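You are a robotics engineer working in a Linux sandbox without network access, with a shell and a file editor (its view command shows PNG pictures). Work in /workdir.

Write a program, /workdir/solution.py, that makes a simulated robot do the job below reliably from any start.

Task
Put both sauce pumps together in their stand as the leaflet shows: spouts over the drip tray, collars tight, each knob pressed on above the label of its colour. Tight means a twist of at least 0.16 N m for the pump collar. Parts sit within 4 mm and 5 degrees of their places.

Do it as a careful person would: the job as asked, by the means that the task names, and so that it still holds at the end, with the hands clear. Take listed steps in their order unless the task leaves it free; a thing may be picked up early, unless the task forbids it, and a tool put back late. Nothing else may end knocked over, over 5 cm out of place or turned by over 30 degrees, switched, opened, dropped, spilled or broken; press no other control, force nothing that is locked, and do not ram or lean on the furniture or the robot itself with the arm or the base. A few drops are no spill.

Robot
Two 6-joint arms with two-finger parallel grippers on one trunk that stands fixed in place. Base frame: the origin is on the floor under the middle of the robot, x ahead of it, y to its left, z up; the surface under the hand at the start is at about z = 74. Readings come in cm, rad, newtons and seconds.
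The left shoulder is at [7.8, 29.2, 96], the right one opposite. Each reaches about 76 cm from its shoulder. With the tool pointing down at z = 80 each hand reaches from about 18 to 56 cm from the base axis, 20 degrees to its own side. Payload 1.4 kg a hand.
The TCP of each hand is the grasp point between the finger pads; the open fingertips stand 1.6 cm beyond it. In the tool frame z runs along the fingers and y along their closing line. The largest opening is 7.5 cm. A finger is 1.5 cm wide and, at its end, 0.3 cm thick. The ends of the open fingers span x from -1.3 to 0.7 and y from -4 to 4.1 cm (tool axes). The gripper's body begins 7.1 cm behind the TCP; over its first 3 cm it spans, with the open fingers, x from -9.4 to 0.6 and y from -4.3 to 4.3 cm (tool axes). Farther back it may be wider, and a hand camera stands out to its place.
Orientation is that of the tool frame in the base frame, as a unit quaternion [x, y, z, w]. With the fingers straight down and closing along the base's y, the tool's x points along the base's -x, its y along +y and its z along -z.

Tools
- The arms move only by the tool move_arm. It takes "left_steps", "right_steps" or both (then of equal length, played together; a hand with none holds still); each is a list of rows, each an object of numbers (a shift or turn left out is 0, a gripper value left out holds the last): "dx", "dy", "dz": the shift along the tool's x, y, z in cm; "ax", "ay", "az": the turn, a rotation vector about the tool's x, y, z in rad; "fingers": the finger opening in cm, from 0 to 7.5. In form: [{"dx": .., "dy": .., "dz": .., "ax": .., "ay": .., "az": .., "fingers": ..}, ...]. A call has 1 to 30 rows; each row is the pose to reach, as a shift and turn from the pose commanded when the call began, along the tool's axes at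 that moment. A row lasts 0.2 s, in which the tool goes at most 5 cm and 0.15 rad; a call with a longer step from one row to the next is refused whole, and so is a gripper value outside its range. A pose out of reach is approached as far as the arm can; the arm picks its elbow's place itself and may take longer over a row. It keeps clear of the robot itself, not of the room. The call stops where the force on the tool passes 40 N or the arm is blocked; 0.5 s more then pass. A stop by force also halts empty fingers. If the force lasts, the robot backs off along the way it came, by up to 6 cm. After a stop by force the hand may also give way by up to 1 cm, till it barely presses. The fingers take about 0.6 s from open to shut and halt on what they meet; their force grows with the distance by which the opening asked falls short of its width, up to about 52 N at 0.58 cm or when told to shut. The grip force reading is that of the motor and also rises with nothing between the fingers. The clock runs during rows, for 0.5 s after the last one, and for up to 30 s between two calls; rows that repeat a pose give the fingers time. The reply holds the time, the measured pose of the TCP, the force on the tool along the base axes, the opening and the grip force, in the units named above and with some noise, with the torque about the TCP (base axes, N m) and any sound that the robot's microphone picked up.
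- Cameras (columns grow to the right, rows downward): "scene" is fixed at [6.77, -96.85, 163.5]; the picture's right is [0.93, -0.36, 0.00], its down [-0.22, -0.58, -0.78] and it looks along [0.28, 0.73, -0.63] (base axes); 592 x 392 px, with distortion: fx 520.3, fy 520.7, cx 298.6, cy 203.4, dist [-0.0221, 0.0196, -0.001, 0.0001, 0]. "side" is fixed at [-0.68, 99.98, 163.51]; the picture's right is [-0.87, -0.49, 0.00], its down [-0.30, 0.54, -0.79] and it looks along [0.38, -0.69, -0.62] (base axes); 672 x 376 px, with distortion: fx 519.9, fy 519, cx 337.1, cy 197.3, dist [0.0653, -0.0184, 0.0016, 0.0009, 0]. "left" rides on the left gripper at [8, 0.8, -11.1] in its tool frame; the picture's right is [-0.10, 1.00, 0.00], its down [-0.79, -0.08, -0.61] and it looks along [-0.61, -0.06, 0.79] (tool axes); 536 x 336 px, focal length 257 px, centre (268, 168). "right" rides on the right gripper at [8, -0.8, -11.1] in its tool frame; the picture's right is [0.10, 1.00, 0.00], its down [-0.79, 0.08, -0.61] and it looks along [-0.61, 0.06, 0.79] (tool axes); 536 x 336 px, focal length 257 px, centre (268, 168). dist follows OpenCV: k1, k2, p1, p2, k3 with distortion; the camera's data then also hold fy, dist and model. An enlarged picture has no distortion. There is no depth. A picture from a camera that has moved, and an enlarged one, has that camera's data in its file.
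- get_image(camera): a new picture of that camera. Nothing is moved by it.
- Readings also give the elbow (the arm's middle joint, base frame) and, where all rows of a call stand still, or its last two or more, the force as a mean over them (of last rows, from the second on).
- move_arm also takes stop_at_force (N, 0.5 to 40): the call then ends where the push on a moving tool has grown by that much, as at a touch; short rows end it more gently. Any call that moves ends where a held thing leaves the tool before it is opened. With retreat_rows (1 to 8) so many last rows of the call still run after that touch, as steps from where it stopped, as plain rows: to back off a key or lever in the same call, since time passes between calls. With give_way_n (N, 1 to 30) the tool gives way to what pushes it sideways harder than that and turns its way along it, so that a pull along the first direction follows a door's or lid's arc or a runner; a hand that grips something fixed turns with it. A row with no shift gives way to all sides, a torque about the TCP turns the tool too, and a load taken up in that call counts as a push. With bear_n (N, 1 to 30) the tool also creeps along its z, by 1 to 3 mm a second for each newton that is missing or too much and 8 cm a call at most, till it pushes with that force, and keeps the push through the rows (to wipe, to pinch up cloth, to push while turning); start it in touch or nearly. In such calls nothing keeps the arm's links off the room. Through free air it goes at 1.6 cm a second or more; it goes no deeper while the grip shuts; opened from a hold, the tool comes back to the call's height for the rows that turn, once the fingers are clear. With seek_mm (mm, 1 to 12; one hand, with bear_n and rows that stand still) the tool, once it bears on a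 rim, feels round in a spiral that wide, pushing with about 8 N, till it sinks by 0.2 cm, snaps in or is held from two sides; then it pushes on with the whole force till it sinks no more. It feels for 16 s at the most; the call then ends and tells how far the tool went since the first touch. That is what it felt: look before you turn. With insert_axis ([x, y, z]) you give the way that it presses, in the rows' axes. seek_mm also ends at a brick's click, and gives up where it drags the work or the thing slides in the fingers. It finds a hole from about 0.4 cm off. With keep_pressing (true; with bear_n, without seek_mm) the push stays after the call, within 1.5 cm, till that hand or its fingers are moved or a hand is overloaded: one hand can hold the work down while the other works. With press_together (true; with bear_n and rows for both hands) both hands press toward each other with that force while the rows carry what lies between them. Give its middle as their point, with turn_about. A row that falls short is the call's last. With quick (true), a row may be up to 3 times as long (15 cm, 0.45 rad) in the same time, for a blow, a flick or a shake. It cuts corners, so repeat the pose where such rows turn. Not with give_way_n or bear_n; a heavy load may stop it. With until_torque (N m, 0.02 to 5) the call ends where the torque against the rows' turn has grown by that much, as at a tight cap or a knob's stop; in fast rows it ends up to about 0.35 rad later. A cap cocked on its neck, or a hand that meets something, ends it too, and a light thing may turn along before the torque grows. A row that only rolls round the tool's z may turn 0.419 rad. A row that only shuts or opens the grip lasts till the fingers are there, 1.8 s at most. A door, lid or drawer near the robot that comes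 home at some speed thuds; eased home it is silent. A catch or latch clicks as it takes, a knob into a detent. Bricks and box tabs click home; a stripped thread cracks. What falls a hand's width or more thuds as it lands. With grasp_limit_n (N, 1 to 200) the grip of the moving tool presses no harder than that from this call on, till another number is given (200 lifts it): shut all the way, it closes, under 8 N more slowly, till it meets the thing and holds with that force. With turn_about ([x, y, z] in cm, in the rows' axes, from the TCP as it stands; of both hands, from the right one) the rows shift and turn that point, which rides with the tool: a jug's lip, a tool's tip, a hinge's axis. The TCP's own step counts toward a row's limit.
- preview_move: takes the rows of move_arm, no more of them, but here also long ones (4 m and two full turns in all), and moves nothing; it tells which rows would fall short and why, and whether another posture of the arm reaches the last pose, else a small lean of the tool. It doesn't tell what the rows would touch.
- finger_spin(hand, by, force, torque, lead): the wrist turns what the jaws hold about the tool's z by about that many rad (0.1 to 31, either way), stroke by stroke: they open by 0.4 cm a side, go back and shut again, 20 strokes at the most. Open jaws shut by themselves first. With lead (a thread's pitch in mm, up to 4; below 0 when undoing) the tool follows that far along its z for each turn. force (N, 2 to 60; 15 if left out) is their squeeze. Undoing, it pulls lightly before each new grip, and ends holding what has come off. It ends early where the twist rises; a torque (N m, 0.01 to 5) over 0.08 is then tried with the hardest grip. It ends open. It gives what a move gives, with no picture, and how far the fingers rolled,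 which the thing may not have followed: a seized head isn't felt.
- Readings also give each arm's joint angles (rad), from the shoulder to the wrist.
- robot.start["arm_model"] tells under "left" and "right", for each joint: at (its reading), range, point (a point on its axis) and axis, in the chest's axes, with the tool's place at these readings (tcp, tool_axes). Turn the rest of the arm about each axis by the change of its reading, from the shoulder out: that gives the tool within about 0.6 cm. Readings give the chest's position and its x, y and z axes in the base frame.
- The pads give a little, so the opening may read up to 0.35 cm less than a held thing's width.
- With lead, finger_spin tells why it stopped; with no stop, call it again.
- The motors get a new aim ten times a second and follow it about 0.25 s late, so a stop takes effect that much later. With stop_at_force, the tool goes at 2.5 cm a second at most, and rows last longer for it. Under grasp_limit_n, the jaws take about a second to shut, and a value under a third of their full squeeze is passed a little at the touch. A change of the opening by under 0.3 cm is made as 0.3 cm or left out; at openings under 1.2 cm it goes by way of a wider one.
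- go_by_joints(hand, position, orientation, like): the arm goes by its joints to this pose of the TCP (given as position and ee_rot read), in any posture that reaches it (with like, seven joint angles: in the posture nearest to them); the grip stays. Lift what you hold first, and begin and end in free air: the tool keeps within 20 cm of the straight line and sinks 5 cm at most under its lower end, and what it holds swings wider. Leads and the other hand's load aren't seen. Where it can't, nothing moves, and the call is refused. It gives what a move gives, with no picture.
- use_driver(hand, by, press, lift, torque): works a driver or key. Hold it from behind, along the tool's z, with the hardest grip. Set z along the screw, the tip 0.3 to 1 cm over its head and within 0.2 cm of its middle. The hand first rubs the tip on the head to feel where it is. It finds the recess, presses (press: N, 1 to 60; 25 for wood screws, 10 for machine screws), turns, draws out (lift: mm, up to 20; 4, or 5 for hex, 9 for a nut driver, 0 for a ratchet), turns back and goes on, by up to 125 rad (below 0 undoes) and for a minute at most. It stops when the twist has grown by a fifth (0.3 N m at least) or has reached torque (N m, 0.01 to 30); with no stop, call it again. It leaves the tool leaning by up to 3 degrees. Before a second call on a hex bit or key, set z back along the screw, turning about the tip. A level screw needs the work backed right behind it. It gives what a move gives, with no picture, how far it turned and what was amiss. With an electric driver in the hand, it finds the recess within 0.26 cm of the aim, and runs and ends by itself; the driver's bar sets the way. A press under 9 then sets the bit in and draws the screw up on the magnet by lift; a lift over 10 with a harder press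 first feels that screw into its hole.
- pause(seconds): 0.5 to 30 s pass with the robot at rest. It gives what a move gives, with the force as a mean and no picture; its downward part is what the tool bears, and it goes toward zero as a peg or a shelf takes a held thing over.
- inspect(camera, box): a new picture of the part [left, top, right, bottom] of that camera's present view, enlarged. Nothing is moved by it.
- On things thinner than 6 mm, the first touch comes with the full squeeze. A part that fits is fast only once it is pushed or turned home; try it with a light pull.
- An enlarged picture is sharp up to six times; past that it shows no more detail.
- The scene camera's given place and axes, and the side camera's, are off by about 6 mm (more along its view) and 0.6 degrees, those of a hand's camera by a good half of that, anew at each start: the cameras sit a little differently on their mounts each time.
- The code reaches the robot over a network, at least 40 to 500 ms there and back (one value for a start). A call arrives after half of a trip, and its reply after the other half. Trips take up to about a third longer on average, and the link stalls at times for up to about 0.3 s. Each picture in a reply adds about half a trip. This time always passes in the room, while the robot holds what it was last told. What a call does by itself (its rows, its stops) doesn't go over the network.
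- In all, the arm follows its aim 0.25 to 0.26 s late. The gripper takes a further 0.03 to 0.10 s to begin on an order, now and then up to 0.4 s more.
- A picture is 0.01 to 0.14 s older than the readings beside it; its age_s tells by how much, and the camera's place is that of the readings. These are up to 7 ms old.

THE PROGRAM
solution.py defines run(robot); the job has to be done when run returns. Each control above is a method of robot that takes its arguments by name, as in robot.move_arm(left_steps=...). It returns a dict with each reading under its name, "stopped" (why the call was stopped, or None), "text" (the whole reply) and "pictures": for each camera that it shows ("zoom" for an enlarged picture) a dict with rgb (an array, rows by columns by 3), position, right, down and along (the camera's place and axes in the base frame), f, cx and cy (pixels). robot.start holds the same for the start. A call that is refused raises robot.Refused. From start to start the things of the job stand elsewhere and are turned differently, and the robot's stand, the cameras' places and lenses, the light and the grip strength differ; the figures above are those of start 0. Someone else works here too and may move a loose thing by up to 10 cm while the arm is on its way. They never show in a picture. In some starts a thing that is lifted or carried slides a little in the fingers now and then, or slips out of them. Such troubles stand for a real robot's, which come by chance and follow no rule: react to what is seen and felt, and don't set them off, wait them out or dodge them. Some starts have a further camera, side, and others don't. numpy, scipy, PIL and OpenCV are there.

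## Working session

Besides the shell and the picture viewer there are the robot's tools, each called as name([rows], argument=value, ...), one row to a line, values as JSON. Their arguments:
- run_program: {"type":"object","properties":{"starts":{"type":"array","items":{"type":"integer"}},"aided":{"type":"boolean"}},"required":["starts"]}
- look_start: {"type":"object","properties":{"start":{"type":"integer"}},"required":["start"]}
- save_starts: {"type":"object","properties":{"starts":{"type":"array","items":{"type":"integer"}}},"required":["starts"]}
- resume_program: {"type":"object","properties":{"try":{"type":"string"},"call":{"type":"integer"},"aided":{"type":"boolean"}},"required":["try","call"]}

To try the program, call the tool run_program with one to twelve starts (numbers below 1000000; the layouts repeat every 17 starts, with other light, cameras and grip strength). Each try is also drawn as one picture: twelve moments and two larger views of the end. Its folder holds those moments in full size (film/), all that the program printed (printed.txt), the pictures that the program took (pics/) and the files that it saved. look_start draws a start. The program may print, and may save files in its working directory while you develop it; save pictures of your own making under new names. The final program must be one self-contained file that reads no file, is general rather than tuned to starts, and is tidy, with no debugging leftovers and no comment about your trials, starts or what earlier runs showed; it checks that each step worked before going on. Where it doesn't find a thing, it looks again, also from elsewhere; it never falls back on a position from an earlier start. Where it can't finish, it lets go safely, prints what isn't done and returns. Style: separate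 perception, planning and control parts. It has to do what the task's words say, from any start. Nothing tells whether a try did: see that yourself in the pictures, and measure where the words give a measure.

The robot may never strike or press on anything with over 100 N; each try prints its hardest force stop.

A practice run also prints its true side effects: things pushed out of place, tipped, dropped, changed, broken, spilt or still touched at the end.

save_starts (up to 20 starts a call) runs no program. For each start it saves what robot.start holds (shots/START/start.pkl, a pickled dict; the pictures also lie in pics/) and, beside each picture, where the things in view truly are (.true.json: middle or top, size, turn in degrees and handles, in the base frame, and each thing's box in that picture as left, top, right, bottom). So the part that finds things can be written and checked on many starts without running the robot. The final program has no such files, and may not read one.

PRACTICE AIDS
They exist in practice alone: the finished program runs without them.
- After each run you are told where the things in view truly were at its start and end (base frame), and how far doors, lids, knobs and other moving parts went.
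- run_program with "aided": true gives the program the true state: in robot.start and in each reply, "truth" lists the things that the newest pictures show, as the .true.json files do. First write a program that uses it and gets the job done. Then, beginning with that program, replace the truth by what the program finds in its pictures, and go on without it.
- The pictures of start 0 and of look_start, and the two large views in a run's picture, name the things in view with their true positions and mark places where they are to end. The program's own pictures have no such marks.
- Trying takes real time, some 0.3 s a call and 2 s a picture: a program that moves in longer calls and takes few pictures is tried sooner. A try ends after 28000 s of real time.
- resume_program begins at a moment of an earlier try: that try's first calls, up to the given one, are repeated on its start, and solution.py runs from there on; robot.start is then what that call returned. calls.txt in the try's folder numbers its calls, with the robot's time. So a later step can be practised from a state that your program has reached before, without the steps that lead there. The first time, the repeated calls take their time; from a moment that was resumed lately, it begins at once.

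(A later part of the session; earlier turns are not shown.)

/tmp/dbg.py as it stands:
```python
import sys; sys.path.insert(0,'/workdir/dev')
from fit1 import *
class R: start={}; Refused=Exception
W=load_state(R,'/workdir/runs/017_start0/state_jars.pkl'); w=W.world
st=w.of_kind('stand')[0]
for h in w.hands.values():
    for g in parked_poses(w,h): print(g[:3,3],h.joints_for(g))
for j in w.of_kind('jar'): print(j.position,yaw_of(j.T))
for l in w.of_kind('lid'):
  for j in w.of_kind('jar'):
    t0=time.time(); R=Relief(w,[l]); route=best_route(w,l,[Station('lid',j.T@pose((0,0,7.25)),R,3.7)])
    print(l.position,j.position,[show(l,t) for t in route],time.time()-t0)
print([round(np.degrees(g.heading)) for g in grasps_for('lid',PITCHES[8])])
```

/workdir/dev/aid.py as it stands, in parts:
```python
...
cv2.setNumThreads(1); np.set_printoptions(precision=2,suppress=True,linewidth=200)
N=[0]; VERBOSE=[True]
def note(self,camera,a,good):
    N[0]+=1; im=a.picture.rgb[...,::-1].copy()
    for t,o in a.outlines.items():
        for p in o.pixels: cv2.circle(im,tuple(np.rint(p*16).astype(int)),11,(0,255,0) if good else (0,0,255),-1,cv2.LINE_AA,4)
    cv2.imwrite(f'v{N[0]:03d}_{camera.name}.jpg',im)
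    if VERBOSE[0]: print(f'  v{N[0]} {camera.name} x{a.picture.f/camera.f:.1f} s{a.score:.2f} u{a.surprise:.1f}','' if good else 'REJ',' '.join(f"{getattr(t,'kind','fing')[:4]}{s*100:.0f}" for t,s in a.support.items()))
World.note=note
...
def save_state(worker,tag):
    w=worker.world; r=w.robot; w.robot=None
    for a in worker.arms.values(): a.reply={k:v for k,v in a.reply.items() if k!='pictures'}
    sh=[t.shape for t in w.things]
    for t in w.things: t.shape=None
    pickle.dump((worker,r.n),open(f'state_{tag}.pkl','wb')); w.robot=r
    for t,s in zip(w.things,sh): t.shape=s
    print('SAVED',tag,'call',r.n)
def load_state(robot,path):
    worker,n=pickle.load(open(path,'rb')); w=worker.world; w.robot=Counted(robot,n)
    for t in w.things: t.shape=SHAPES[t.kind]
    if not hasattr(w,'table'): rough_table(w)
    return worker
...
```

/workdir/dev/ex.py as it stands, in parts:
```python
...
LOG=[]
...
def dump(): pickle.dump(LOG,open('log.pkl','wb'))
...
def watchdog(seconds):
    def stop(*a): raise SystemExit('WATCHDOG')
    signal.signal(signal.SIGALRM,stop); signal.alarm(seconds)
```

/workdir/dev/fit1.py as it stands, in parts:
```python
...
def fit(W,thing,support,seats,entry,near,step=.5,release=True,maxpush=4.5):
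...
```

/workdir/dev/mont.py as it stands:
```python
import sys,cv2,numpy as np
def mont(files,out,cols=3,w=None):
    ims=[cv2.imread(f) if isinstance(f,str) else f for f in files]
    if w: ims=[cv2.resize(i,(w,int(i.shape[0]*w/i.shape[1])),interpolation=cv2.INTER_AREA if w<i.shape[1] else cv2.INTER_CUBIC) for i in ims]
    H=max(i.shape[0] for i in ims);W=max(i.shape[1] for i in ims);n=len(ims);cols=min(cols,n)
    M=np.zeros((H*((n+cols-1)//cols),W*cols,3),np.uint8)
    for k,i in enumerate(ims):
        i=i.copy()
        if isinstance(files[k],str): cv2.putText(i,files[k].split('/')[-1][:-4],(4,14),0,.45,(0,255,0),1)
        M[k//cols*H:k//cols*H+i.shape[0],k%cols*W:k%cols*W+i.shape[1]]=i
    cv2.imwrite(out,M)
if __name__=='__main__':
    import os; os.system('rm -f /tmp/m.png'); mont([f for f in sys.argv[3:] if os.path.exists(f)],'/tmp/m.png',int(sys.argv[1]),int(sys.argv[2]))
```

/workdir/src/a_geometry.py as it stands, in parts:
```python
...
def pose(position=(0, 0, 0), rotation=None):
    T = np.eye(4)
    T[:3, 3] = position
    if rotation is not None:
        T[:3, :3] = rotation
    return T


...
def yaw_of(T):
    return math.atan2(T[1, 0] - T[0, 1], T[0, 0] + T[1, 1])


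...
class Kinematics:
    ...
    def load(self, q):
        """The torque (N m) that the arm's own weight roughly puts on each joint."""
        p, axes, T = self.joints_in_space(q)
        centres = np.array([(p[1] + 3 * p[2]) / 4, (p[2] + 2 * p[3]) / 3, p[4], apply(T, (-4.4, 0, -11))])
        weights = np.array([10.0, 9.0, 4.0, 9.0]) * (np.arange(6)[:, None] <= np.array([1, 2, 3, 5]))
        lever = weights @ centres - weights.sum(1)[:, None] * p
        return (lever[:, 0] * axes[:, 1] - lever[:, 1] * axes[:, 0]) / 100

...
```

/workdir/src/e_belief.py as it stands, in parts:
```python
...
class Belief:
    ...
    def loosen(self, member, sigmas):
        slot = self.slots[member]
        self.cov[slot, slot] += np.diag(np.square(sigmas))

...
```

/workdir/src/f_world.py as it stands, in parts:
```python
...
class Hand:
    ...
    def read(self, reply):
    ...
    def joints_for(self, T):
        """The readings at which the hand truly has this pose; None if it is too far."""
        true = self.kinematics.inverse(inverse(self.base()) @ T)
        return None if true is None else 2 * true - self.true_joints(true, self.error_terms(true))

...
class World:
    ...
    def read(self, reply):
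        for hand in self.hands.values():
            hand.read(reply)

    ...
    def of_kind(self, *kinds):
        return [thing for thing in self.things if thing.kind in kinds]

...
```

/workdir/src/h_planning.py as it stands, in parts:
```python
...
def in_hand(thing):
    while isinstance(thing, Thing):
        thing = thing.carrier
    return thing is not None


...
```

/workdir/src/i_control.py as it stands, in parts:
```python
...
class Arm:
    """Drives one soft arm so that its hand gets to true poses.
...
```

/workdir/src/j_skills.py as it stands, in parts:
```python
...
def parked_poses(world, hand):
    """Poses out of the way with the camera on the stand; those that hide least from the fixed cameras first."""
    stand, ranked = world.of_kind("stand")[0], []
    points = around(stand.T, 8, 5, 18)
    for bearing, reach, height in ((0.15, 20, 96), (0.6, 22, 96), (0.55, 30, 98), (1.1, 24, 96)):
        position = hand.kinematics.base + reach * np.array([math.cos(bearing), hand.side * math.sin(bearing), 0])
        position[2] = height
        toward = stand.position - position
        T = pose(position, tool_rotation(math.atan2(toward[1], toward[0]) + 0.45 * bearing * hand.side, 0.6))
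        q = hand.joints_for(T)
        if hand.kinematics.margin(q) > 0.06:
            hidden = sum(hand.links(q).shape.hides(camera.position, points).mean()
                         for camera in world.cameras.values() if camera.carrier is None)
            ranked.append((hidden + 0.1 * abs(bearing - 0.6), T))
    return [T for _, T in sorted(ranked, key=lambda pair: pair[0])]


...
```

resume_program(try="017_start0", call=153, aided=true)

```text
start 0: the program ran to its end; ended at 799 s after 227 calls; force stops 0; side effects: none; picture: runs/019_start0/film.png
truly, at the start (base frame, cm): sauce jar middle [51.1, 17.2, 78.0], turned -96.0 degrees; pump lid middle [58.8, 34.0, 76.8], turned -5.0 degrees; pump barrel middle [38.3, 44.0, 79.0], turned -165.0 degrees; pump plunger middle [40.5, 31.2, 81.1], turned -90.0 degrees; sauce jar middle [50.1, -18.0, 78.0], turned -85.0 degrees; pump lid middle [69.8, -31.9, 76.8], turned 120.0 degrees; pump barrel middle [33.7, 26.4, 79.0], turned -94.0 degrees; pump plunger middle [40.5, 20.2, 81.1], turned -90.0 degrees; drip tray middle [35.2, 4.0, 74.9], turned -96.0 degrees; pump collar middle [39.3, -21.9, 75.4], turned 99.0 degrees; red pump knob middle [40.6, -28.7, 75.5], turned -77.0 degrees; pump collar middle [34.8, -14.4, 75.4], turned 107.0 degrees; yellow pump knob middle [32.8, -31.2, 75.5], turned -146.0 degrees
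truly, at the end (base frame, cm): sauce jar middle [56.5, 6.8, 78.4], turned -90.0 degrees; pump lid middle [54.6, 7.0, 84.5], turned -91.0 degrees; pump barrel middle [57.7, 6.9, 80.6], turned 151.0 degrees; pump plunger middle [40.5, 31.2, 81.1], turned -90.0 degrees; sauce jar middle [56.7, -3.6, 78.4], turned -90.0 degrees; pump lid middle [54.9, -3.4, 84.5], turned -90.0 degrees; pump barrel middle [58.0, -3.5, 80.6], turned -150.0 degrees; pump plunger middle [40.5, 20.3, 81.1], turned -90.0 degrees; drip tray middle [47.6, 1.5, 75.3], turned -90.0 degrees; pump collar middle [39.3, -21.9, 75.4], turned 99.0 degrees; red pump knob middle [40.6, -28.7, 75.5], turned -77.0 degrees; pump collar middle [34.8, -14.4, 75.4], turned 107.0 degrees; yellow pump knob middle [32.8, -31.2, 75.5], turned -146.0 degrees; sauce pump leaflet middle [78.7, -0.2, 87.3], turned -84.0 degrees; herb dip pot middle [49.5, 47.5, 75.1], turned -80.0 degrees; pizza box lid flap middle [46.5, 58.9, 74.1], turned to 0.0 degrees (shut 90.0, open 0.0)
truly, parts that move: pizza box lid flap turns from 90 (shut) to 0 (open) degrees: 0 at the start, 0 to 0 on the way, 0 at the end; pizza box right lid wing turns from 90 (shut) to 0 (open) degrees: 0 at the start, 0 to 0 on the way, 0 at the end
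5.8] yaw -94 tilt 2 est [33.37 25.57 76.06] yaw -94.1 tilt 1.9
  v62 right x1.8 s0.75 u0.5  barr75
  v63 right x1.8 s0.75 u1.0  barr75 lid84
  v64 scene x6.0 s0.66 u1.6  barr51 stan92 lid73 jar28 jar28
  v65 left x5.6 s0.78 u0.5  stan84 lid93 jar17
  v66 side x6.0 s0.71 u2.5  barr66 stan83 lid72 jar36
   doubt [0.16 0.19 0.18] [0.17 0.15 2.78]
   settle [6.2, 3.6, 2.5, 1.1, 1.2, 0.8, 0.8] [-0.06 -0.01  9.07]
   TRUE barrel [58.  -3.4 84.7] yaw -150 tilt 0 est [58.1  -3.55 84.81] yaw -150.5 tilt 0.3
   down [-0.06  0.02  8.81] [0.09 0.09] 0 [-2.4, -1.4, -1.6]
   down [0.16 0.01 8.8 ] [0.67 0.08] 0 [1.6, 1.1, 0.7]
   down [-0.51 -0.19  8.18] [-1.38 -0.21] 1.5 [2.9, 0.8, 0.2]
   down [-0.06 -0.02  8.07] [ 0.09 -0.09] 0 [-1.2, -1.1, -1.0]
   down [0.06 0.01 8.13] [0.42 0.03] 0 [0.6, 1.7, 0.5]
   down [-0.66 -0.29  7.34] [-1.82 -0.53] 1.5 [1.1, 0.6, 0.1]
   down [0.11 0.02 6.47] [0.74 0.12] 0 [1.3, 1.1, 0.4]
   down [0.15 0.09 5.68] [0.83 0.21] 0 [-2.6, -1.5, -0.6]
   down [0.17 0.09 4.93] [0.74 0.28] 0 [0.2, 0.5, -0.4]
   down [0.11 0.12 3.99] [0.63 0.28] 0 [-5.3, -2.1, -0.6]
   down [0.16 0.14 3.26] [0.89 0.32] 0 [-2.4, -2.1, 0.2]
   down [0.19 0.18 2.46] [0.81 0.23] 0 [-2.1, -1.2, -0.3]
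   down [0.25 0.12 1.78] [0.94 0.43] 0 [-1.5, -0.3, -1.1]
   down [0.16 0.28 1.05] [0.89 0.25] 0 [-7.1, -3.6, -0.4]
   down [0.13 0.17 0.44] [0.99 0.19] 0 [-5.4, -3.1, -0.4]
   down [0.04 0.11 0.39] [0.6  0.23] 0 [-2.6, -1.0, 0.1]
   down [-0.2   0.   -0.09] [-0.18  0.04] 1.5 [-3.6, -2.6, 0.5]
   down [0.06 0.13 0.08] [ 0.5  -0.06] 0 [-3.8, -2.2, -0.2]
   down [-0.1  -0.06 -0.08] [-0.21 -0.13] 1.5 [0.2, -0.3, 0.7]
   down [-0.08 -0.07 -0.09] [-0.08 -0.21] 1.5 [0.3, 0.5, 0.0]
   down [-0.09 -0.04 -0.17] [-0.08 -0.21] 3.0 [0.2, -0.4, 2.5]
  v67 right x1.8 s0.70 u1.9  barr52 stan33 lid90 jar48
  v68 scene x6.0 s0.56 u0.7  barr30 stan87 lid33 jar17 jar18
  v69 left x6.0 s0.77 u1.1  stan99 lid82 jar3 jar25
  v70 side x6.0 s0.48 u1.0  barr38 stan90 lid34 jar10 jar39
   end [-0.06 -0.04 -0.12]
   TRUE barrel [58.  -3.5 75.6] yaw -150 tilt 0 est [58.06 -3.57 75.62] yaw -150.6 tilt 0.1
  v71 right x3.0 s0.68 u1.2  barr82 lid46
  v72 scene x6.0 s0.45 u1.2  barr19 stan85 lid27 jar29 jar17
  v73 left x6.0 s0.77 u0.5  stan98 lid91 jar3 jar40
  v74 side x6.0 s0.43 u1.1  barr23 stan90 lid37 jar10 jar32
   released [-0.03  0.07  0.05] [  -0.02    0.33 -150.1 ]
   TRUE barrel [58.  -3.5 75.6] yaw -150 tilt 0 est [58.1  -3.45 75.79] yaw -150.5 tilt 0.4
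SAVED barrels call 380
215.1839988231659
```

```bash
cd /workdir; grep -v "^  v" runs/019_start0/printed.txt | head -120; cd runs/019_start0; python3 ../../dev/mont.py 3 1500 $(ls v06[2-9]*.jpg v070*.jpg)
```

```text
PLAN lid [(2.5, 'left', 42, 415, 330, array([56.,  7.]), 0)] 4.2
TROUBLE the lid is not where it was
PLAN lid [(2.9, 'left', 50, 376, 290, array([56.,  7.]), 0)] 0.4
   closed 3.46 51.6
   settle [1.6, 0.4]
   TRUE lid [65.   34.55 75.8 ] yaw 87 tilt 2 est [64.99 34.7  76.24] yaw 86.3 tilt 2.2
   doubt [0.11 0.16 0.08] [0.12 0.08 0.18]
   settle [3.3, 1.3, 1.0, 2.5, 2.7, 1.2, 1.1] [-0.09  0.05  1.08]
   TRUE lid [56.35  7.2  82.6 ] yaw 0 tilt 0 est [56.34  6.88 82.76] yaw -0.2 tilt 0.3
   down [0.2  0.06 1.01] [-0.05 -0.5 ] 0 [3.4, -1.2, -0.5]
   down [0.02 0.21 0.75] [ 0.33 -0.03] 1.5 [2.6, -1.0, 1.6]
   down [0.23 0.06 0.82] [-0.22 -0.57] 0 [3.5, 0.6, -0.1]
   down [0.08 0.01 0.75] [ 0.16 -0.27] 1.5 [-0.1, 1.1, 1.6]
   down [0.1  0.15 0.65] [ 0.2  -0.11] 3.0 [2.5, 0.0, 3.1]
   down [0.09 0.04 0.58] [ 0.06 -0.49] 3.0 [-5.4, 1.3, 3.2]
   end [-0.11  0.17  0.6 ]
   TRUE lid [56.55  7.1  82.3 ] yaw 0 tilt 1 est [56.32  7.01 82.27] yaw -0.2 tilt 0.4
   released [0.21 0.03 0.56] [ 0.17 -0.09  0.34]
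   TRUE lid [56.65  6.9  81.7 ] yaw 0 tilt 5 est [56.64  6.86 82.23] yaw 0.1 tilt 0.2
PLAN lid [(2.7, 'right', 46, -10, 40, array([ 51., -32.]), -100), (2.6, 'right', 42, -120, 30, array([57., -4.]), 0)] 3.3
   closed 3.46 51.8
   settle [3.3, 2.6, 1.1, 0.5]
   TRUE lid [ 67.3  -32.73  75.  ] yaw -150 tilt 3 est [ 67.18 -32.79  75.68] yaw -150.5 tilt 2.8
   down [ 0.02 -0.08  0.04] [-0.38 -0.14] 0 [0.4, 0.1, 1.2]
   down [0.1  0.11 0.04] [ 0.31 -0.18] 0 [-1.3, 0.1, 2.0]
   down [ 0.03  0.12 -0.02] [0.16 0.05] 1.5 [-1.0, 1.2, 2.5]
   end [ 0.04  0.1  -0.03]
   TRUE lid [ 51.38 -31.82  74.  ] yaw -100 tilt 0 est [ 51.3  -31.88  73.97] yaw -100.1 tilt 0.1
   released [0.01 0.11 0.03] [ 0.07 -0.02  0.01]
   TRUE lid [ 51.28 -31.82  74.  ] yaw -100 tilt 0 est [ 51.32 -31.85  74.03] yaw -100.0 tilt 0.1
PLAN lid [(2.6, 'right', 42, -70, 30, array([57., -4.]), 0)] 0.5
   closed 3.49 51.7
   settle [2.1, 0.5]
   TRUE lid [ 50.68 -31.82  76.4 ] yaw -100 tilt 2 est [ 50.59 -32.07  76.74] yaw -99.9 tilt 1.7
   doubt [0.11 0.13 0.09] [0.11 0.08 0.15]
   settle [4.6, 3.4, 3.7, 1.8, 3.0, 1.7, 1.1] [-0.05 -0.04  1.01]
   TRUE lid [56.85 -3.5  82.5 ] yaw 0 tilt 0 est [56.92 -3.56 82.71] yaw -0.3 tilt 0.4
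   down [0.15 0.12 1.01] [ 0.2  -0.43] 0 [-2.6, -1.4, -0.1]
   down [-0.4  -0.27  0.28] [-0.69  1.15] 1.5 [-3.2, -1.5, -0.9]
   down [0.07 0.1  0.47] [ 0.12 -0.1 ] 0 [-1.3, -0.9, -0.1]
   down [-0.07 -0.19  0.09] [-0.22  0.23] 1.5 [1.3, -0.5, 1.3]
   down [0.04 0.09 0.16] [ 0.22 -0.12] 0 [-1.6, -1.3, -0.8]
   down [0.03 0.03 0.08] [-0.04  0.06] 1.5 [-1.1, -0.8, 0.6]
   down [-0.04 -0.02  0.01] [0.06 0.19] 3.0 [-6.4, -3.6, 1.6]
   end [-0.07 -0.03  0.03]
   TRUE lid [56.85 -3.5  81.7 ] yaw 0 tilt 0 est [56.89 -3.55 81.74] yaw -0.4 tilt 0.2
   released [-0.02  0.    0.03] [0.1  0.07 0.07]
   TRUE lid [56.95 -3.5  81.7 ] yaw 0 tilt 0 est [56.94 -3.52 81.74] yaw -0.4 tilt 0.2
SAVED lids call 269
PLAN barrel [(2.8, 'left', 46, 25, 340, array([58.,  7.]), 0)] 0.8
   closed 3.28 51.3
   settle [1.0, 1.2, 0.5]
   TRUE barrel [37.6 43.7 76.9] yaw -165 tilt 2 est [37.49 43.83 77.11] yaw -165.1 tilt 1.6
   doubt [0.17 0.18 0.14] [0.15 0.14 2.87]
   settle [5.4, 2.5, 2.1, 0.8, 0.6] [-0.05  0.04  9.23]
   TRUE barrel [57.7  7.  85.3] yaw 150 tilt 1 est [57.79  6.89 85.46] yaw 150.1 tilt 0.5
   down [0.05 0.09 9.01] [ 0.02 -0.14] 0 [-3.0, 1.7, -2.2]
   down [0.08 0.08 8.84] [-0.14 -0.12] 0 [-1.9, 1.8, 0.0]
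   down [0.05 0.09 8.54] [-0.23 -0.21] 0 [-1.6, 1.2, -1.5]
   down [0.06 0.02 8.12] [-0.09 -0.24] 0 [2.6, -1.0, -0.6]
   down [0.03 0.   7.85] [-0.12 -0.34] 0 [-4.3, 1.6, -2.3]
   down [-0.05  0.09  6.33] [ 0.25 -0.53] 0 [-3.3, 1.3, -1.0]
   down [0.02 0.14 5.01] [-0.03 -0.25] 0 [-0.6, 0.2, 0.8]
   down [0.16 0.03 3.7 ] [-0.42 -0.29] 0 [-3.1, 2.3, -0.8]
   down [0.09 0.09 2.33] [-0.31 -0.48] 0 [-2.3, 1.6, -1.0]
   down [0.06 0.09 1.02] [-0.16 -0.5 ] 0 [-1.2, 0.7, -0.1]
   down [ 0.1   0.12 -0.15] [-0.24 -0.49] 0 [-4.3, 2.3, -1.0]
   down [-0.05  0.13 -0.31] [ 0.29 -0.59] 0 [-0.8, 0.8, -0.1]
   down [-0.07  0.06 -0.37] [ 0.06 -0.55] 0 [-0.8, 1.0, 0.2]
   down [-0.25  0.2  -0.59] [ 0.69 -0.5 ] 1.5 [-1.6, 1.4, 0.4]
   down [-0.28  0.22 -0.58] [ 0.79 -0.35] 1.5 [-2.5, 2.1, -0.4]
   down [-0.36  0.09 -0.66] [ 0.91 -0.16] 3.0 [-1.1, 0.6, 2.9]
   end [-0.41  0.21 -0.63]
   TRUE barrel [57.5  7.1 75.6] yaw 150 tilt 1 est [57.44  7.12 75.62] yaw 150.1 tilt 1.0
   released [ 0.04 -0.01 -0.51] [ -0.18  -0.1  150.08]
   TRUE barrel [57.7  6.9 75.6] yaw 151 tilt 0 est [57.89  6.89 75.73] yaw 150.2 tilt 0.4
PLAN barrel [(3.1, 'right', 54, 66, 10, array([58., -4.]), 0)] 0.9
   closed 3.31 51.8
   settle [2.3, 2.8, 0.8]
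   TRUE barrel [33.3 25.7 75.8] yaw -94 tilt 2 est [33.37 25.57 76.06] yaw -94.1 tilt 1.9
   doubt [0.16 0.19 0.18] [0.17 0.15 2.78]
   settle [6.2, 3.6, 2.5, 1.1, 1.2, 0.8, 0.8] [-0.06 -0.01  9.07]
   TRUE barrel [58.  -3.4 84.7] yaw -150 tilt 0 est [58.1  -3.55 84.81] yaw -150.5 tilt 0.3
   down [-0.06  0.02  8.81] [0.09 0.09] 0 [-2.4, -1.4, -1.6]
   down [0.16 0.01 8.8 ] [0.67 0.08] 0 [1.6, 1.1, 0.7]
   down [-0.51 -0.19  8.18] [-1.38 -0.21] 1.5 [2.9, 0.8, 0.2]
   down [-0.06 -0.02  8.07] [ 0.09 -0.09] 0 [-1.2, -1.1, -1.0]
   down [0.06 0.01 8.13] [0.42 0.03] 0 [0.6, 1.7, 0.5]
   down [-0.66 -0.29  7.34] [-1.82 -0.53] 1.5 [1.1, 0.6, 0.1]
   down [0.11 0.02 6.47] [0.74 0.12] 0 [1.3, 1.1, 0.4]
   down [0.15 0.09 5.68] [0.83 0.21] 0 [-2.6, -1.5, -0.6]
   down [0.17 0.09 4.93] [0.74 0.28] 0 [0.2, 0.5, -0.4]
   down [0.11 0.12 3.99] [0.63 0.28] 0 [-5.3, -2.1, -0.6]
   down [0.16 0.14 3.26] [0.89 0.32] 0 [-2.4, -2.1, 0.2]
   down [0.19 0.18 2.46] [0.81 0.23] 0 [-2.1, -1.2, -0.3]
   down [0.25 0.12 1.78] [0.94 0.43] 0 [-1.5, -0.3, -1.1]
   down [0.16 0.28 1.05] [0.89 0.25] 0 [-7.1, -3.6, -0.4]
   down [0.13 0.17 0.44] [0.99 0.19] 0 [-5.4, -3.1, -0.4]
   down [0.04 0.11 0.39] [0.6  0.23] 0 [-2.6, -1.0, 0.1]
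   down [-0.2   0.   -0.09] [-0.18  0.04] 1.5 [-3.6, -2.6, 0.5]
   down [0.06 0.13 0.08] [ 0.5  -0.06] 0 [-3.8, -2.2, -0.2]
   down [-0.1  -0.06 -0.08] [-0.21 -0.13] 1.5 [0.2, -0.3, 0.7]
   down [-0.08 -0.07 -0.09] [-0.08 -0.21] 1.5 [0.3, 0.5, 0.0]
   down [-0.09 -0.04 -0.17] [-0.08 -0.21] 3.0 [0.2, -0.4, 2.5]
   end [-0.06 -0.04 -0.12]
   TRUE barrel [58.  -3.5 75.6] yaw -150 tilt 0 est [58.06 -3.57 75.62] yaw -150.6 tilt 0.1
   released [-0.03  0.07  0.05] [  -0.02    0.33 -150.1 ]
   TRUE barrel [58.  -3.5 75.6] yaw -150 tilt 0 est [58.1  -3.45 75.79] yaw -150.5 tilt 0.4
SAVED barrels call 380
215.1839988231659
```

View /tmp/m.png

```text
read_image /tmp/m.png failed: ret.returncode=1, ret.stderr=b'convert: the picture is 4500x2985 pixels; each side may be at most 4096\n'
```

```bash
cd /workdir/runs/019_start0; head -48 printed.txt | grep "^  v"; python3 ../../dev/mont.py 3 600 $(ls v00[5-9]*.jpg v01[0-6]*.jpg)
```

```text
  v1 left x1.5 s0.08 u0.7 REJ lid8
  v2 left x1.3 s0.74 u1.8  lid74
  v3 left x1.3 s0.82 u1.8  lid82
  v4 left x1.4 s0.80 u0.4  lid80
  v5 left x1.1 s0.64 u1.7  lid75 stan91 jar44
  v6 left x1.1 s0.62 u2.2  lid73 stan61 jar33
  v7 scene x6.0 s0.66 u2.2  lid40 stan84 jar86
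  v8 right x6.0 s0.79 u0.8  lid65 stan93 jar65
  v9 side x6.0 s0.60 u1.7  lid12 stan89 jar60
  v10 left x1.0 s0.59 u1.4  lid61 stan76 jar43
  v11 scene x6.0 s0.55 u1.1  lid23 stan84 jar68
  v12 right x6.0 s0.65 u1.0  lid18 stan94 jar67
  v13 side x6.0 s0.67 u0.6  lid37 stan89 jar45
  v14 left x1.4 s0.64 u2.9  lid65 stan56
  v15 scene x6.0 s0.49 u2.9  lid37 stan82 jar36
  v16 right x6.0 s0.64 u0.9  lid32 stan96 jar66
  v17 side x6.0 s0.57 u0.9  lid31 stan88 jar38
  v18 right x2.2 s0.76 u0.8  lid76
  v19 right x2.0 s0.85 u1.3  lid85
  v20 right x2.0 s0.85 u0.8  lid85
  v21 right x1.4 s0.78 u0.4  lid78
  v22 right x1.4 s0.81 u0.4  lid81
```

View /tmp/m.png

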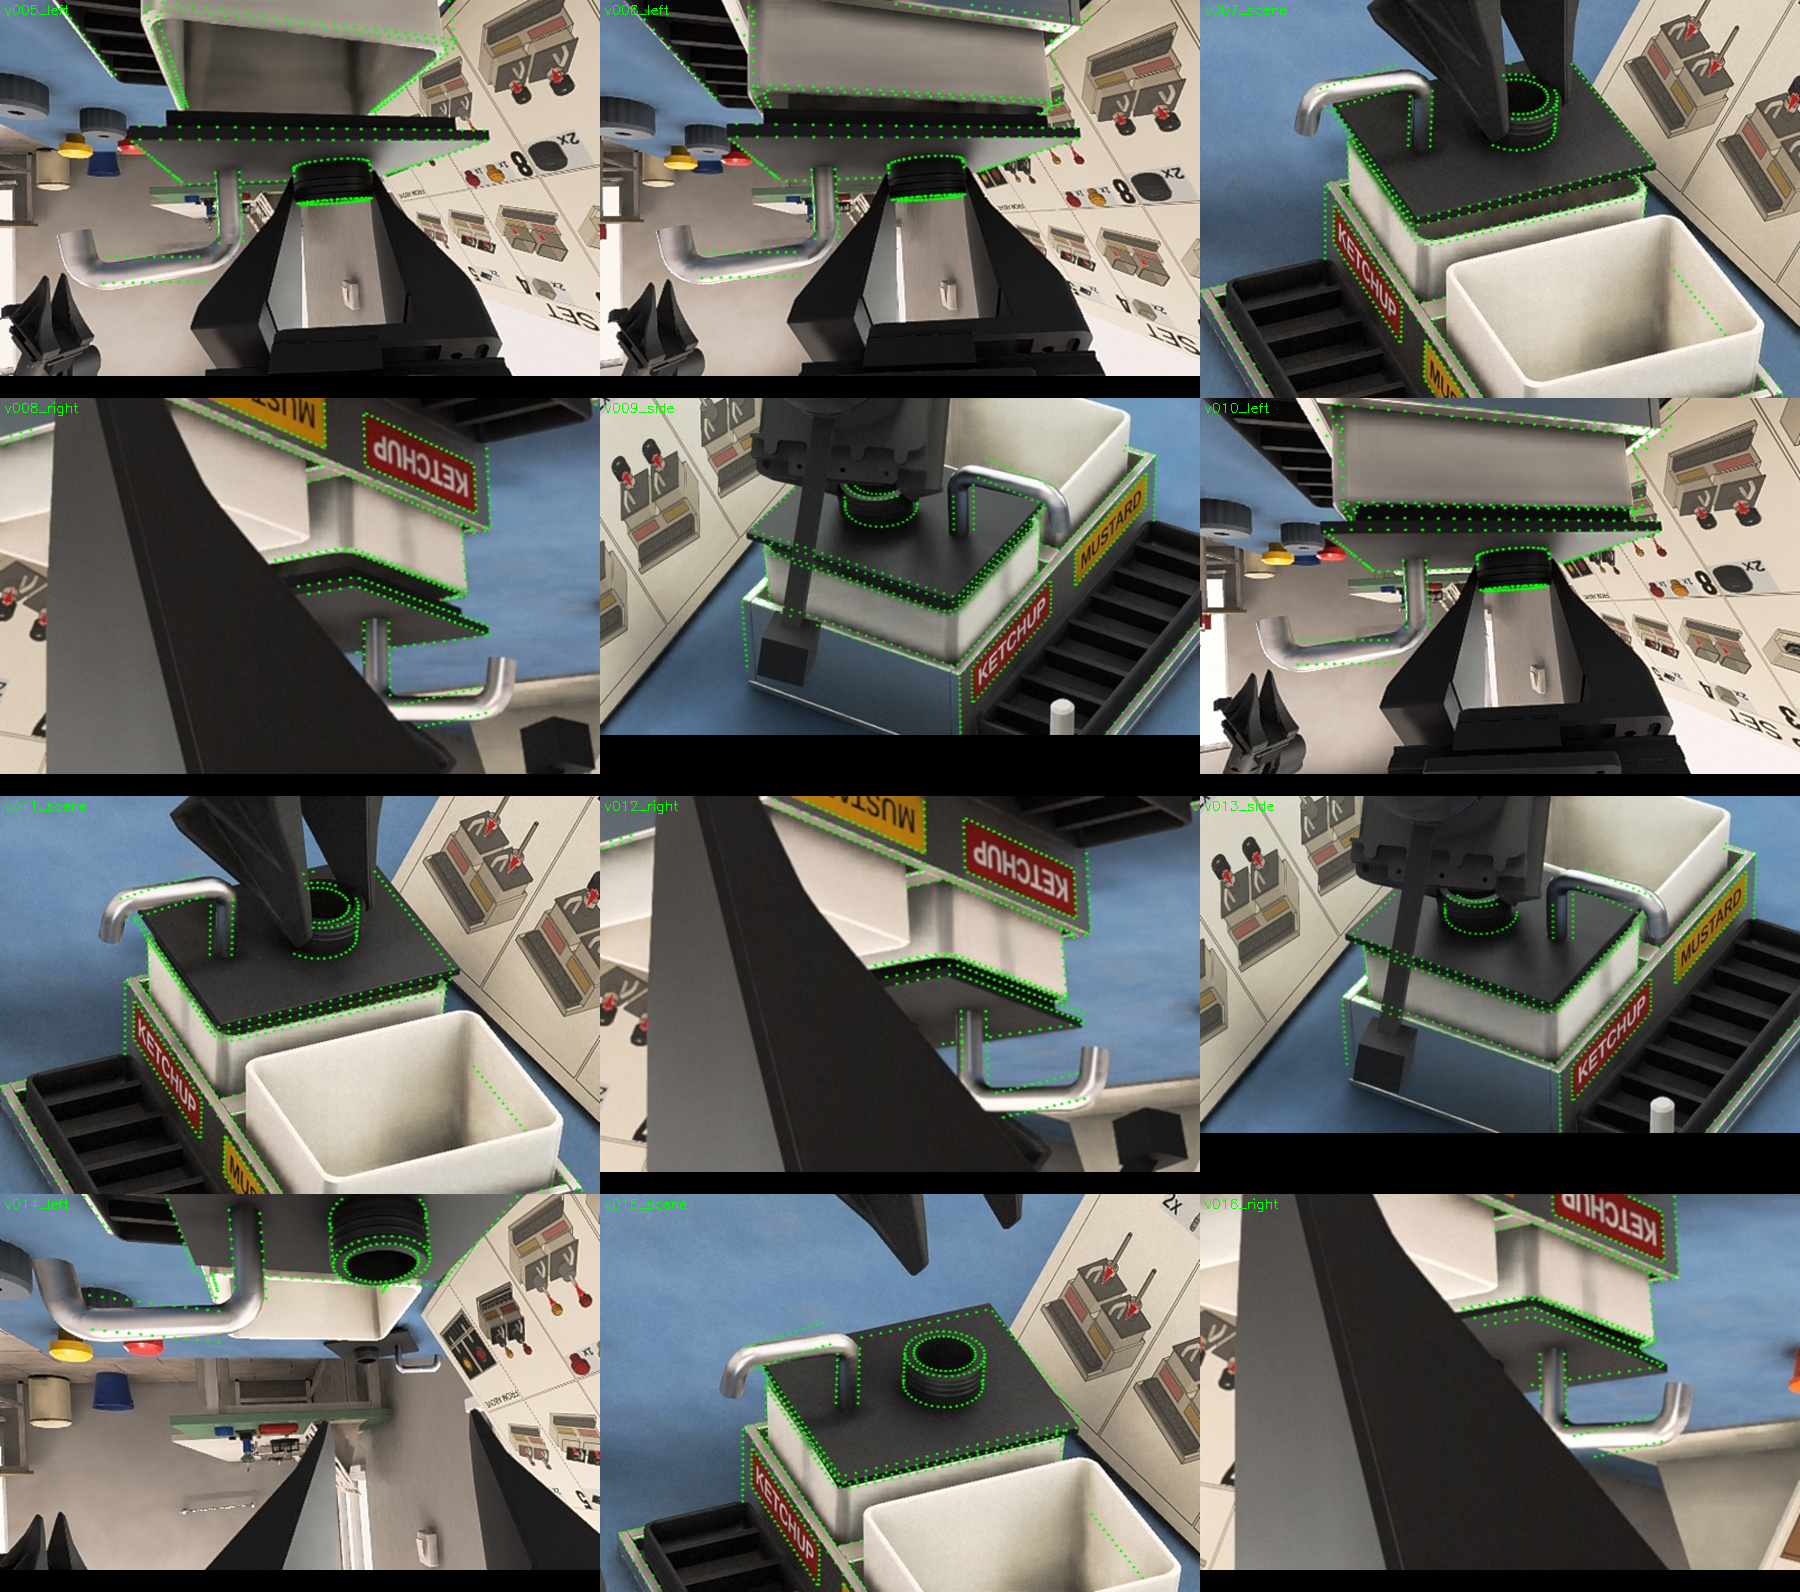

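```bash
cd /workdir; ls runs/019_start0/pics | head -30; cat dev/bundle2.py dev/models2.py; python3 - <<'E'
import cv2,glob
f=sorted(glob.glob('/workdir/runs/019_start0/pics/*zoom*.png')); print(len(f))
a=cv2.imread(f[4]); print(a.shape)
cv2.imwrite('/tmp/m.png',cv2.resize((255*(a/255.)**.6).astype('uint8'),None,fx=2.6,fy=2.6,interpolation=cv2.INTER_CUBIC))
E
```

```text
189_zoom.json
189_zoom.png
192_zoom.json
192_zoom.png
193_scene.json
193_scene.png
195_zoom.json
195_zoom.png
201_zoom.json
201_zoom.png
205_zoom.json
205_zoom.png
208_zoom.json
208_zoom.png
211_zoom.json
211_zoom.png
212_zoom.json
212_zoom.png
213_zoom.json
213_zoom.png
214_zoom.json
214_zoom.png
228_zoom.json
228_zoom.png
229_zoom.json
229_zoom.png
230_zoom.json
230_zoom.png
231_zoom.json
231_zoom.png
import os; os.environ['OPENBLAS_NUM_THREADS']='1'
from t3 import *
def bundle(groups,bodies,D,sig,reaches,free=None,build=build):
    keys=[k for k in D if free is None or k.startswith(free)]; D0=dict(D); nb={k:len(keys)+6*i for i,k in enumerate(bodies)}; n=len(keys)+6*len(bodies)
    for reach in reaches:
        S=build(D); SP={}
        for k in keys:
            Sp=build({**D,k:D[k]+1e-4})
            for kind in S:
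                a,b=S[kind].outline(np.array([30,20,40.]))[0],Sp[kind].outline(np.array([30,20,40.]))[0]
                if a.shape==b.shape and np.abs(a-b).max()>1e-7: SP.setdefault(kind,[]).append((keys.index(k),Sp[kind]))
        H=np.zeros((n,n)); g=np.zeros(n); back=[]; sup={}
        for G in groups:
          Hv=np.zeros((n+6,n+6)); gv=np.zeros(n+6); C0=G['C']
          for v in G['views']:
            p=Picture(v['pic']); C=C0@v['rel']; B=[(S[bodies[i]['kind']],bodies[i]['T']) for i in G['bodies']]
            O=outlines(p,C,B,[(s,C0@T) for s,T in G['ex']]); v['O']=None
            for i,o,(s,T) in zip(G['bodies'],O,B):
                if len(o)<6: continue
                sc=p.f/o.local[:,2]; rc=max(1.2,reach*np.median(sc))
                off,st,db=o.match(min(rc,14)); tr=st/(1+(off/rc/.7)**2)**2
                w=tr/(.3+np.bincount(o.runs,tr)[o.runs]*(.1+4*db**2+(.012*sc)**2))
                rows=np.einsum('ni,nij->nj',o.normals,o.motion(C)); cols=list(range(nb[i],nb[i]+6))+list(range(n,n+6))
                J=[rows@twist_about(T[:3,3]),-rows@twist_about(C0[:3,3])]; eye=apply(inverse(T),C[:3,3])
                for j,sp in SP.get(bodies[i]['kind'],[]):
                    P=sp.outline(eye)[0]
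                    if len(P)!=o.all_runs: continue
                    J.append(((((P[o.index]-o.points)/1e-4)@T[:3,:3].T)*rows[:,:3]).sum(1)[:,None]); cols.append(j)
                J=np.hstack(J); Hv[np.ix_(cols,cols)]+=(J.T*w)@J; gv[cols]+=J.T@(w*off)
                sup.setdefault(bodies[i]['kind'],[]).append(np.mean(st*(abs(off)<np.maximum(.8,.03*sc))))
          e=np.r_[G['C0'][:3,3]-C0[:3,3],rotvec(G['C0'][:3,:3]@C0[:3,:3].T)]; W=1/np.square(G['sigC'])
          Hc=np.linalg.inv(Hv[n:,n:]+np.diag(W)); gc=gv[n:]+W*e; X=Hv[:n,n:]; G['cov']=Hc
          H+=Hv[:n,:n]-X@Hc@X.T; g+=gv[:n]-X@Hc@gc; back.append((Hc,gc,X))
        for j,k in enumerate(keys): s=sig.get(k,.3); H[j,j]+=1/s**2; g[j]+=(D0[k]-D[k])/s**2
        for i,b in bodies.items():
            e=np.r_[b['T0'][:3,3]-b['T'][:3,3],rotvec(b['T0'][:3,:3]@b['T'][:3,:3].T)]; W=1/np.maximum(b['sig'],1e-5)**2; sl=slice(nb[i],nb[i]+6)
            H[sl,sl]+=np.diag(W); g[sl]+=W*e
        Ci=np.linalg.inv(H); x=Ci@g
        for j,k in enumerate(keys): D[k]+=x[j]
        for i,b in bodies.items(): b['T']=nudged(b['T'],x[nb[i]:nb[i]+6])
        for G,(Hc,gc,X) in zip(groups,back): G['C']=nudged(G['C'],Hc@(gc-X.T@x))
        print(reach,{k:round(float(np.mean(s)),2) for k,s in sup.items()},flush=True)
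    print(' '.join(f'{k}={D[k]:.2f}({100*Ci[j,j]**.5:.0f})' for j,k in enumerate(keys)))
if __name__=='__main__':
    R,D_=pickle.load(open('/tmp/R3.pkl','rb')); D.update(D_); groups=[]; bodies={}
    for run,(out,th,st) in R.items():
        for i,(k,T) in enumerate(th):
            s=[1,1,0,0,0,.03] if k=='stand' else [.3,.3,0,0,0,.003] if k=='rack' else [.03,.03,0,0,0,.006]
            bodies[run,i]=dict(kind=k,T=T,T0=T,sig=np.array(s))
        for i,o in enumerate(out):
            if o['grp']==i: groups.append(dict(C=o['C'],C0=o['base'],sigC=[1]*3+[.05]*3 if o['e']['r'] else [.6]*3+[.01]*3,bodies=[(run,i) for i in range(len(th))],ex=[(gripper(7.5),o['G'])] if o['e']['r'] else [],run=run,e=o['e'],views=[]))
            groups[-1]['views'].append(dict(pic=o['e']['pic'],rel=o['rel']))
    sig=dict(jar_h=.03,br_h=.03,pl_h=.03,kn_h=.03,co_h=.03,tr_h=.03,jar_a=.03,jar_b=.03,lid_b=.03)
    bundle(groups,bodies,D,sig,[.25,.25,.2,.15,.12,.1,.08,.06,.05,.05])
    pickle.dump((groups,bodies,D,{r:R[r][2] for r in R}),open('/tmp/B3.pkl','wb'))
from models import *
D2=dict(
 st_a=6.2,st_b=10.45,st_h=5.5,st_ia=5.7,st_y0=.65,st_y1=10.05,st_f=.4,st_lx=-12.35,st_lh=1.05,st_li=-11.9,st_lb=9.75,lab_w=4.0,lab_z0=2.9,lab_z1=5.1,lab_y=5.35,st_z0=.0,
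 jar_a=5.5,jar_b=4.5,jar_r=.73,jar_h=7.9,jar_w=.29,jar_a0=5.25,jar_b0=4.28,jar_z0=.05,jar_r0=.7,jar_ri=.44,
 tr_a=2.61,tr_b=9.44,tr_r=.6,tr_h=1.72,tr_w=.22,tr_s=2.5,tr_rw=.19,tr_rh=1.4,tr_z0=.05,tr_a0=2.6,tr_b0=9.43,
 lid_a=5.7,lid_b=4.7,lid_z0=.6,lid_z1=.95,nk_x=1.2,nk_r=1.75,nk_i=1.35,nk_h=2.6,sp_x=-3.4,sp_r=.46,sp_z=5.0,sp_x1=-8.9,sp_z1=3.8,sp_b=1.0,sp_zb=4.2,sp_x2=-8.2,nk_r0=1.75,
 br_r=1.29,br_R=1.7,br_z=9.6,br_h=10.05,br_i=.95,br_c=1.19,br_t=1.61,br_z0=.05,br_k=9.95,
 pl_R=.94,pl_z=3.25,pl_r=.51,pl_h=13.25,pl_t=.51,
 co_r=2.31,co_h=2.72,co_z=2.3,co_t=2.1,co_i=.58,co_z0=.05,
 kn_r=1.16,kn_z=1.55,kn_R=1.9,kn_z2=2.55,kn_h=2.97,kn_t=1.5,kn_z0=.05,
 rk_a=2.39,rk_b=11.0,rk_h=3.3,rk_r=1.07,rk_R=1.41,rk_z0=0.05)
def build2(D):
    g=type('o',(),D); S=build(D)
    bay=lambda s:rect(-g.st_ia,g.st_ia,*sorted((s*g.st_y0,s*g.st_y1)))
    marks=section_lines(centred(2*g.st_a,2*g.st_b),g.st_h)
    for s in (1,-1):
        marks+=[straight_line(np.array([x,s*g.st_b,g.st_lh]),np.array([x,s*g.st_b,g.st_h])) for x in (-g.st_a,g.st_a)]
        c=[np.array([-g.st_a-.02,s*g.lab_y+y,z]) for y,z in ((-g.lab_w,g.lab_z0),(g.lab_w,g.lab_z0),(g.lab_w,g.lab_z1),(-g.lab_w,g.lab_z1))]
        marks+=[straight_line(c[i],c[(i+1)%4]) for i in range(4)]
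        marks+=[straight_line(np.array([g.st_lx,s*g.st_b,g.st_lh]),np.array([-g.st_a,s*g.st_b,g.st_lh])),straight_line(np.array([g.st_li,s*g.st_lb,g.st_lh]),np.array([-g.st_a,s*g.st_lb,g.st_lh]))]
    marks+=[straight_line(np.array([g.st_lx,-g.st_b,g.st_lh]),np.array([g.st_lx,g.st_b,g.st_lh])),straight_line(np.array([g.st_li,-g.st_lb,g.st_lh]),np.array([g.st_li,g.st_lb,g.st_lh])),
            straight_line(np.array([-g.st_a,-g.st_lb,g.st_f]),np.array([-g.st_a,g.st_lb,g.st_f]))]
    S['stand']=Shape([Solid(rect(-g.st_a,g.st_a,*sorted((0,s*g.st_b))),g.st_f,g.st_h,hole=bay(s),lines='T') for s in (1,-1)]+
        [Solid(rect(g.st_lx,g.st_a,-g.st_b,g.st_b),g.st_z0,g.st_f,lines='b'),
         Solid(rect(g.st_lx,-g.st_a,-g.st_b,g.st_b),g.st_f,g.st_lh,hole=rect(g.st_li,-g.st_a,-g.st_lb,g.st_lb),lines='')],marks)
    S['jar']=Shape([Solid(centred(2*g.jar_a0,2*g.jar_b0,g.jar_r0),g.jar_z0,g.jar_h,centred(2*g.jar_a,2*g.jar_b,g.jar_r),hole=centred(2*(g.jar_a-g.jar_w),2*(g.jar_b-g.jar_w),g.jar_ri),lines='btsT'),
        Solid(centred(10.3,8.3,.7),.1,.4,lines='')],period=math.pi)
    S['tray']=Shape([Solid(centred(2*g.tr_a0,2*g.tr_b0,g.tr_r),g.tr_z0,g.tr_h,centred(2*g.tr_a,2*g.tr_b,g.tr_r),hole=centred(2*(g.tr_a-g.tr_w),2*(g.tr_b-g.tr_w),g.tr_r-g.tr_w),lines='btsT'),
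        Solid(centred(2*g.tr_a-.5,2*g.tr_b-.5,g.tr_r),0.1,.2,lines='')]+
        [Solid(rect(-g.tr_a+g.tr_w,g.tr_a-g.tr_w,k*g.tr_s-g.tr_rw,k*g.tr_s+g.tr_rw),.2,g.tr_rh,lines='t') for k in range(-3,4)],period=math.pi)
    S['barrel']=Shape([Solid(disc(g.br_r),g.br_z0,g.br_z,lines='bs'),Solid(disc(g.br_R),g.br_z,g.br_k,hole=disc(g.br_i),lines='bsT'),Solid(disc(g.br_R),g.br_k,g.br_h,disc(g.br_t),hole=disc(g.br_c),lines='btT')],period=0)
    S['collar']=Shape([Solid(disc(g.co_r),g.co_z0,g.co_z,hole=disc(1.85),lines='bs'),Solid(disc(g.co_r),g.co_z,g.co_h,disc(g.co_t),hole=disc(g.co_i),lines='btT')],period=0)
    S['knob']=Shape([Solid(disc(g.kn_r),g.kn_z0,g.kn_z,lines='bs'),Solid(disc(g.kn_R),g.kn_z,g.kn_z2),Solid(disc(g.kn_R),g.kn_z2,g.kn_h,disc(g.kn_t),lines='ts')],period=0)
    S['rack']=Shape([Solid(rect(-g.rk_a,g.rk_a,-g.rk_b+k*g.rk_b/2,-g.rk_b+(k+1)*g.rk_b/2),0,g.rk_h,hole=disc(g.rk_R if k%2 else g.rk_r,0,-8.25+5.5*k),lines='T') for k in range(4)],
        Solid(centred(2*g.rk_a,2*g.rk_b),g.rk_z0,g.rk_h).creases())
    return S
75
(336, 536, 3)
```

View /tmp/m.png

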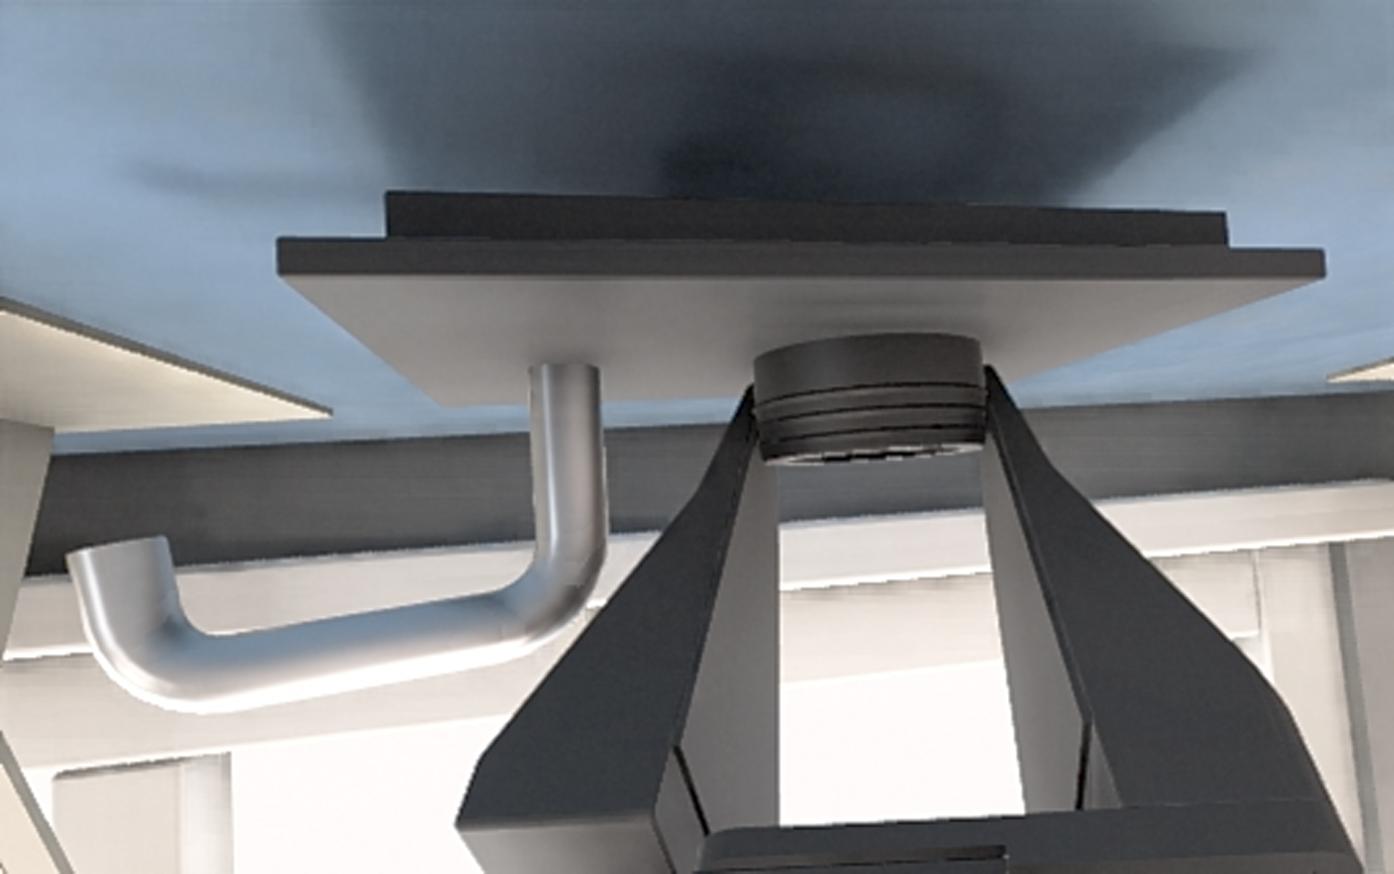

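```bash
cd /workdir; python3 - <<'E'
p='dev/aid.py'; s=open(p).read()
s=s.replace("""    if VERBOSE[0]: print(f'  v{N""","""    if LOG[0] and good:
        pic=a.picture
        pickle.dump(dict(n=N[0],cam=camera.name,jpg=cv2.imencode('.png',pic.rgb)[1],f=pic.f,centre=pic.centre,C=camera.T,things=[(t.kind,t.T,t in a.support,in_hand(t)) for t in self.things],
            hands=[(h.opening,h.side,h.T) for h in self.hands.values()],links=[(h.name,h.q) for h in self.hands.values()]),open('fits.pkl','ab'))
    if VERBOSE[0]: print(f'  v{N""").replace("VERBOSE=[True]","VERBOSE=[True]; LOG=[True]")
s+='''
_send=Arm.send
def _logged(s,commands,fingers=None,**k):
    q0,c0=s.hand.q.copy(),s.command.copy(); ok=_send(s,commands,fingers,**k)
    pickle.dump(dict(hand=s.hand.name,q0=q0,c0=c0,cmds=np.array(commands),q=s.hand.q.copy(),bias=s.bias.copy(),ok=ok,held=[t.kind for t in s.world.things if t.carrier is s.hand],F=s.reply[s.hand.name+'_wrist_force'],M=s.reply[s.hand.name+'_wrist_torque']),open('moves.pkl','ab'))
    return ok
Arm.send=_logged
def records(path):
    with open(path,'rb') as f:
        while True:
            try: yield pickle.load(f)
            except EOFError: return
'''
open(p,'w').write(s)
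p='src/j_skills.py'; s=open(p).read()
s=s.replace("math.atan2(toward[1], toward[0]) + 0.45 * bearing * hand.side, 0.6))","math.atan2(toward[1], toward[0]) + 0.15 * bearing * hand.side, 0.87))")
open(p,'w').write(s)
E
cat > solution.py <<'E'
import sys; sys.path.insert(0,'/workdir/dev')
from fit1 import *
def run(robot):
    watchdog(1500); t0=time.time()
    W=load_state(robot,'/workdir/runs/019_start0/state_barrels.pkl'); w=W.world
    st=w.of_kind('stand')[0]; jars=w.of_kind('jar'); lids=w.of_kind('lid'); barrels=w.of_kind('barrel')
    for t in lids+barrels:
        t.value[2,3]=7.3 if t.kind=='lid' else NECK_TOP-8.8; t.value[:3,:3]=rot((0,0,yaw_of(t.value)))
        if t.kind=='barrel': t.value=pose((NECK_X,0,NECK_TOP-8.8))
        w.belief.loosen(t,[.1,.1,.1,.002,.002,.002])
    for h in w.hands.values(): print([h.joints_for(T) for T in parked_poses(w,h)])
    for p,b,l in zip(w.of_kind('plunger'),barrels,lids):
        fit(W,p,b,[pose((0,0,0.3))],9.83,[st,l,b],step=.6)
    save_state(W,'plungers'); print(time.time()-t0)
E
timeout 100 python3 /tmp/dbg.py | head -8
```

```text
[25.78 32.98 96.  ] [-0.7  -0.5   2.37  1.1   0.7  -1.42]
[ 25.78 -33.    96.  ] [-0.67 -0.44  2.35  1.12  0.69 -1.42]
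[56.42  6.87 74.42] -0.00367760438005846
[56.93 -3.6  74.65] -0.00801628657888896
[58.99 35.88 74.  ] [56.42  6.87 74.42] [(2.5, 'left', 42, 415, 330, array([56.,  7.]), 0)] 4.30159854888916
[58.99 35.88 74.  ] [56.93 -3.6  74.65] [(3.0, 'left', 50, 425, 340, array([57., -4.]), 0)] 0.39202356338500977
[ 68.23 -32.89  74.  ] [56.42  6.87 74.42] [(2.4, 'right', 46, -10, 40, array([36., -3.]), -100), (2.6, 'left', 42, 190, 340, array([56.,  7.]), 0)] 3.975057601928711
[ 68.23 -32.89  74.  ] [56.93 -3.6  74.65] [(2.7, 'right', 46, -10, 40, array([ 51., -32.]), -100), (2.6, 'right', 42, -120, 30, array([57., -4.]), 0)] 4.083723306655884
```

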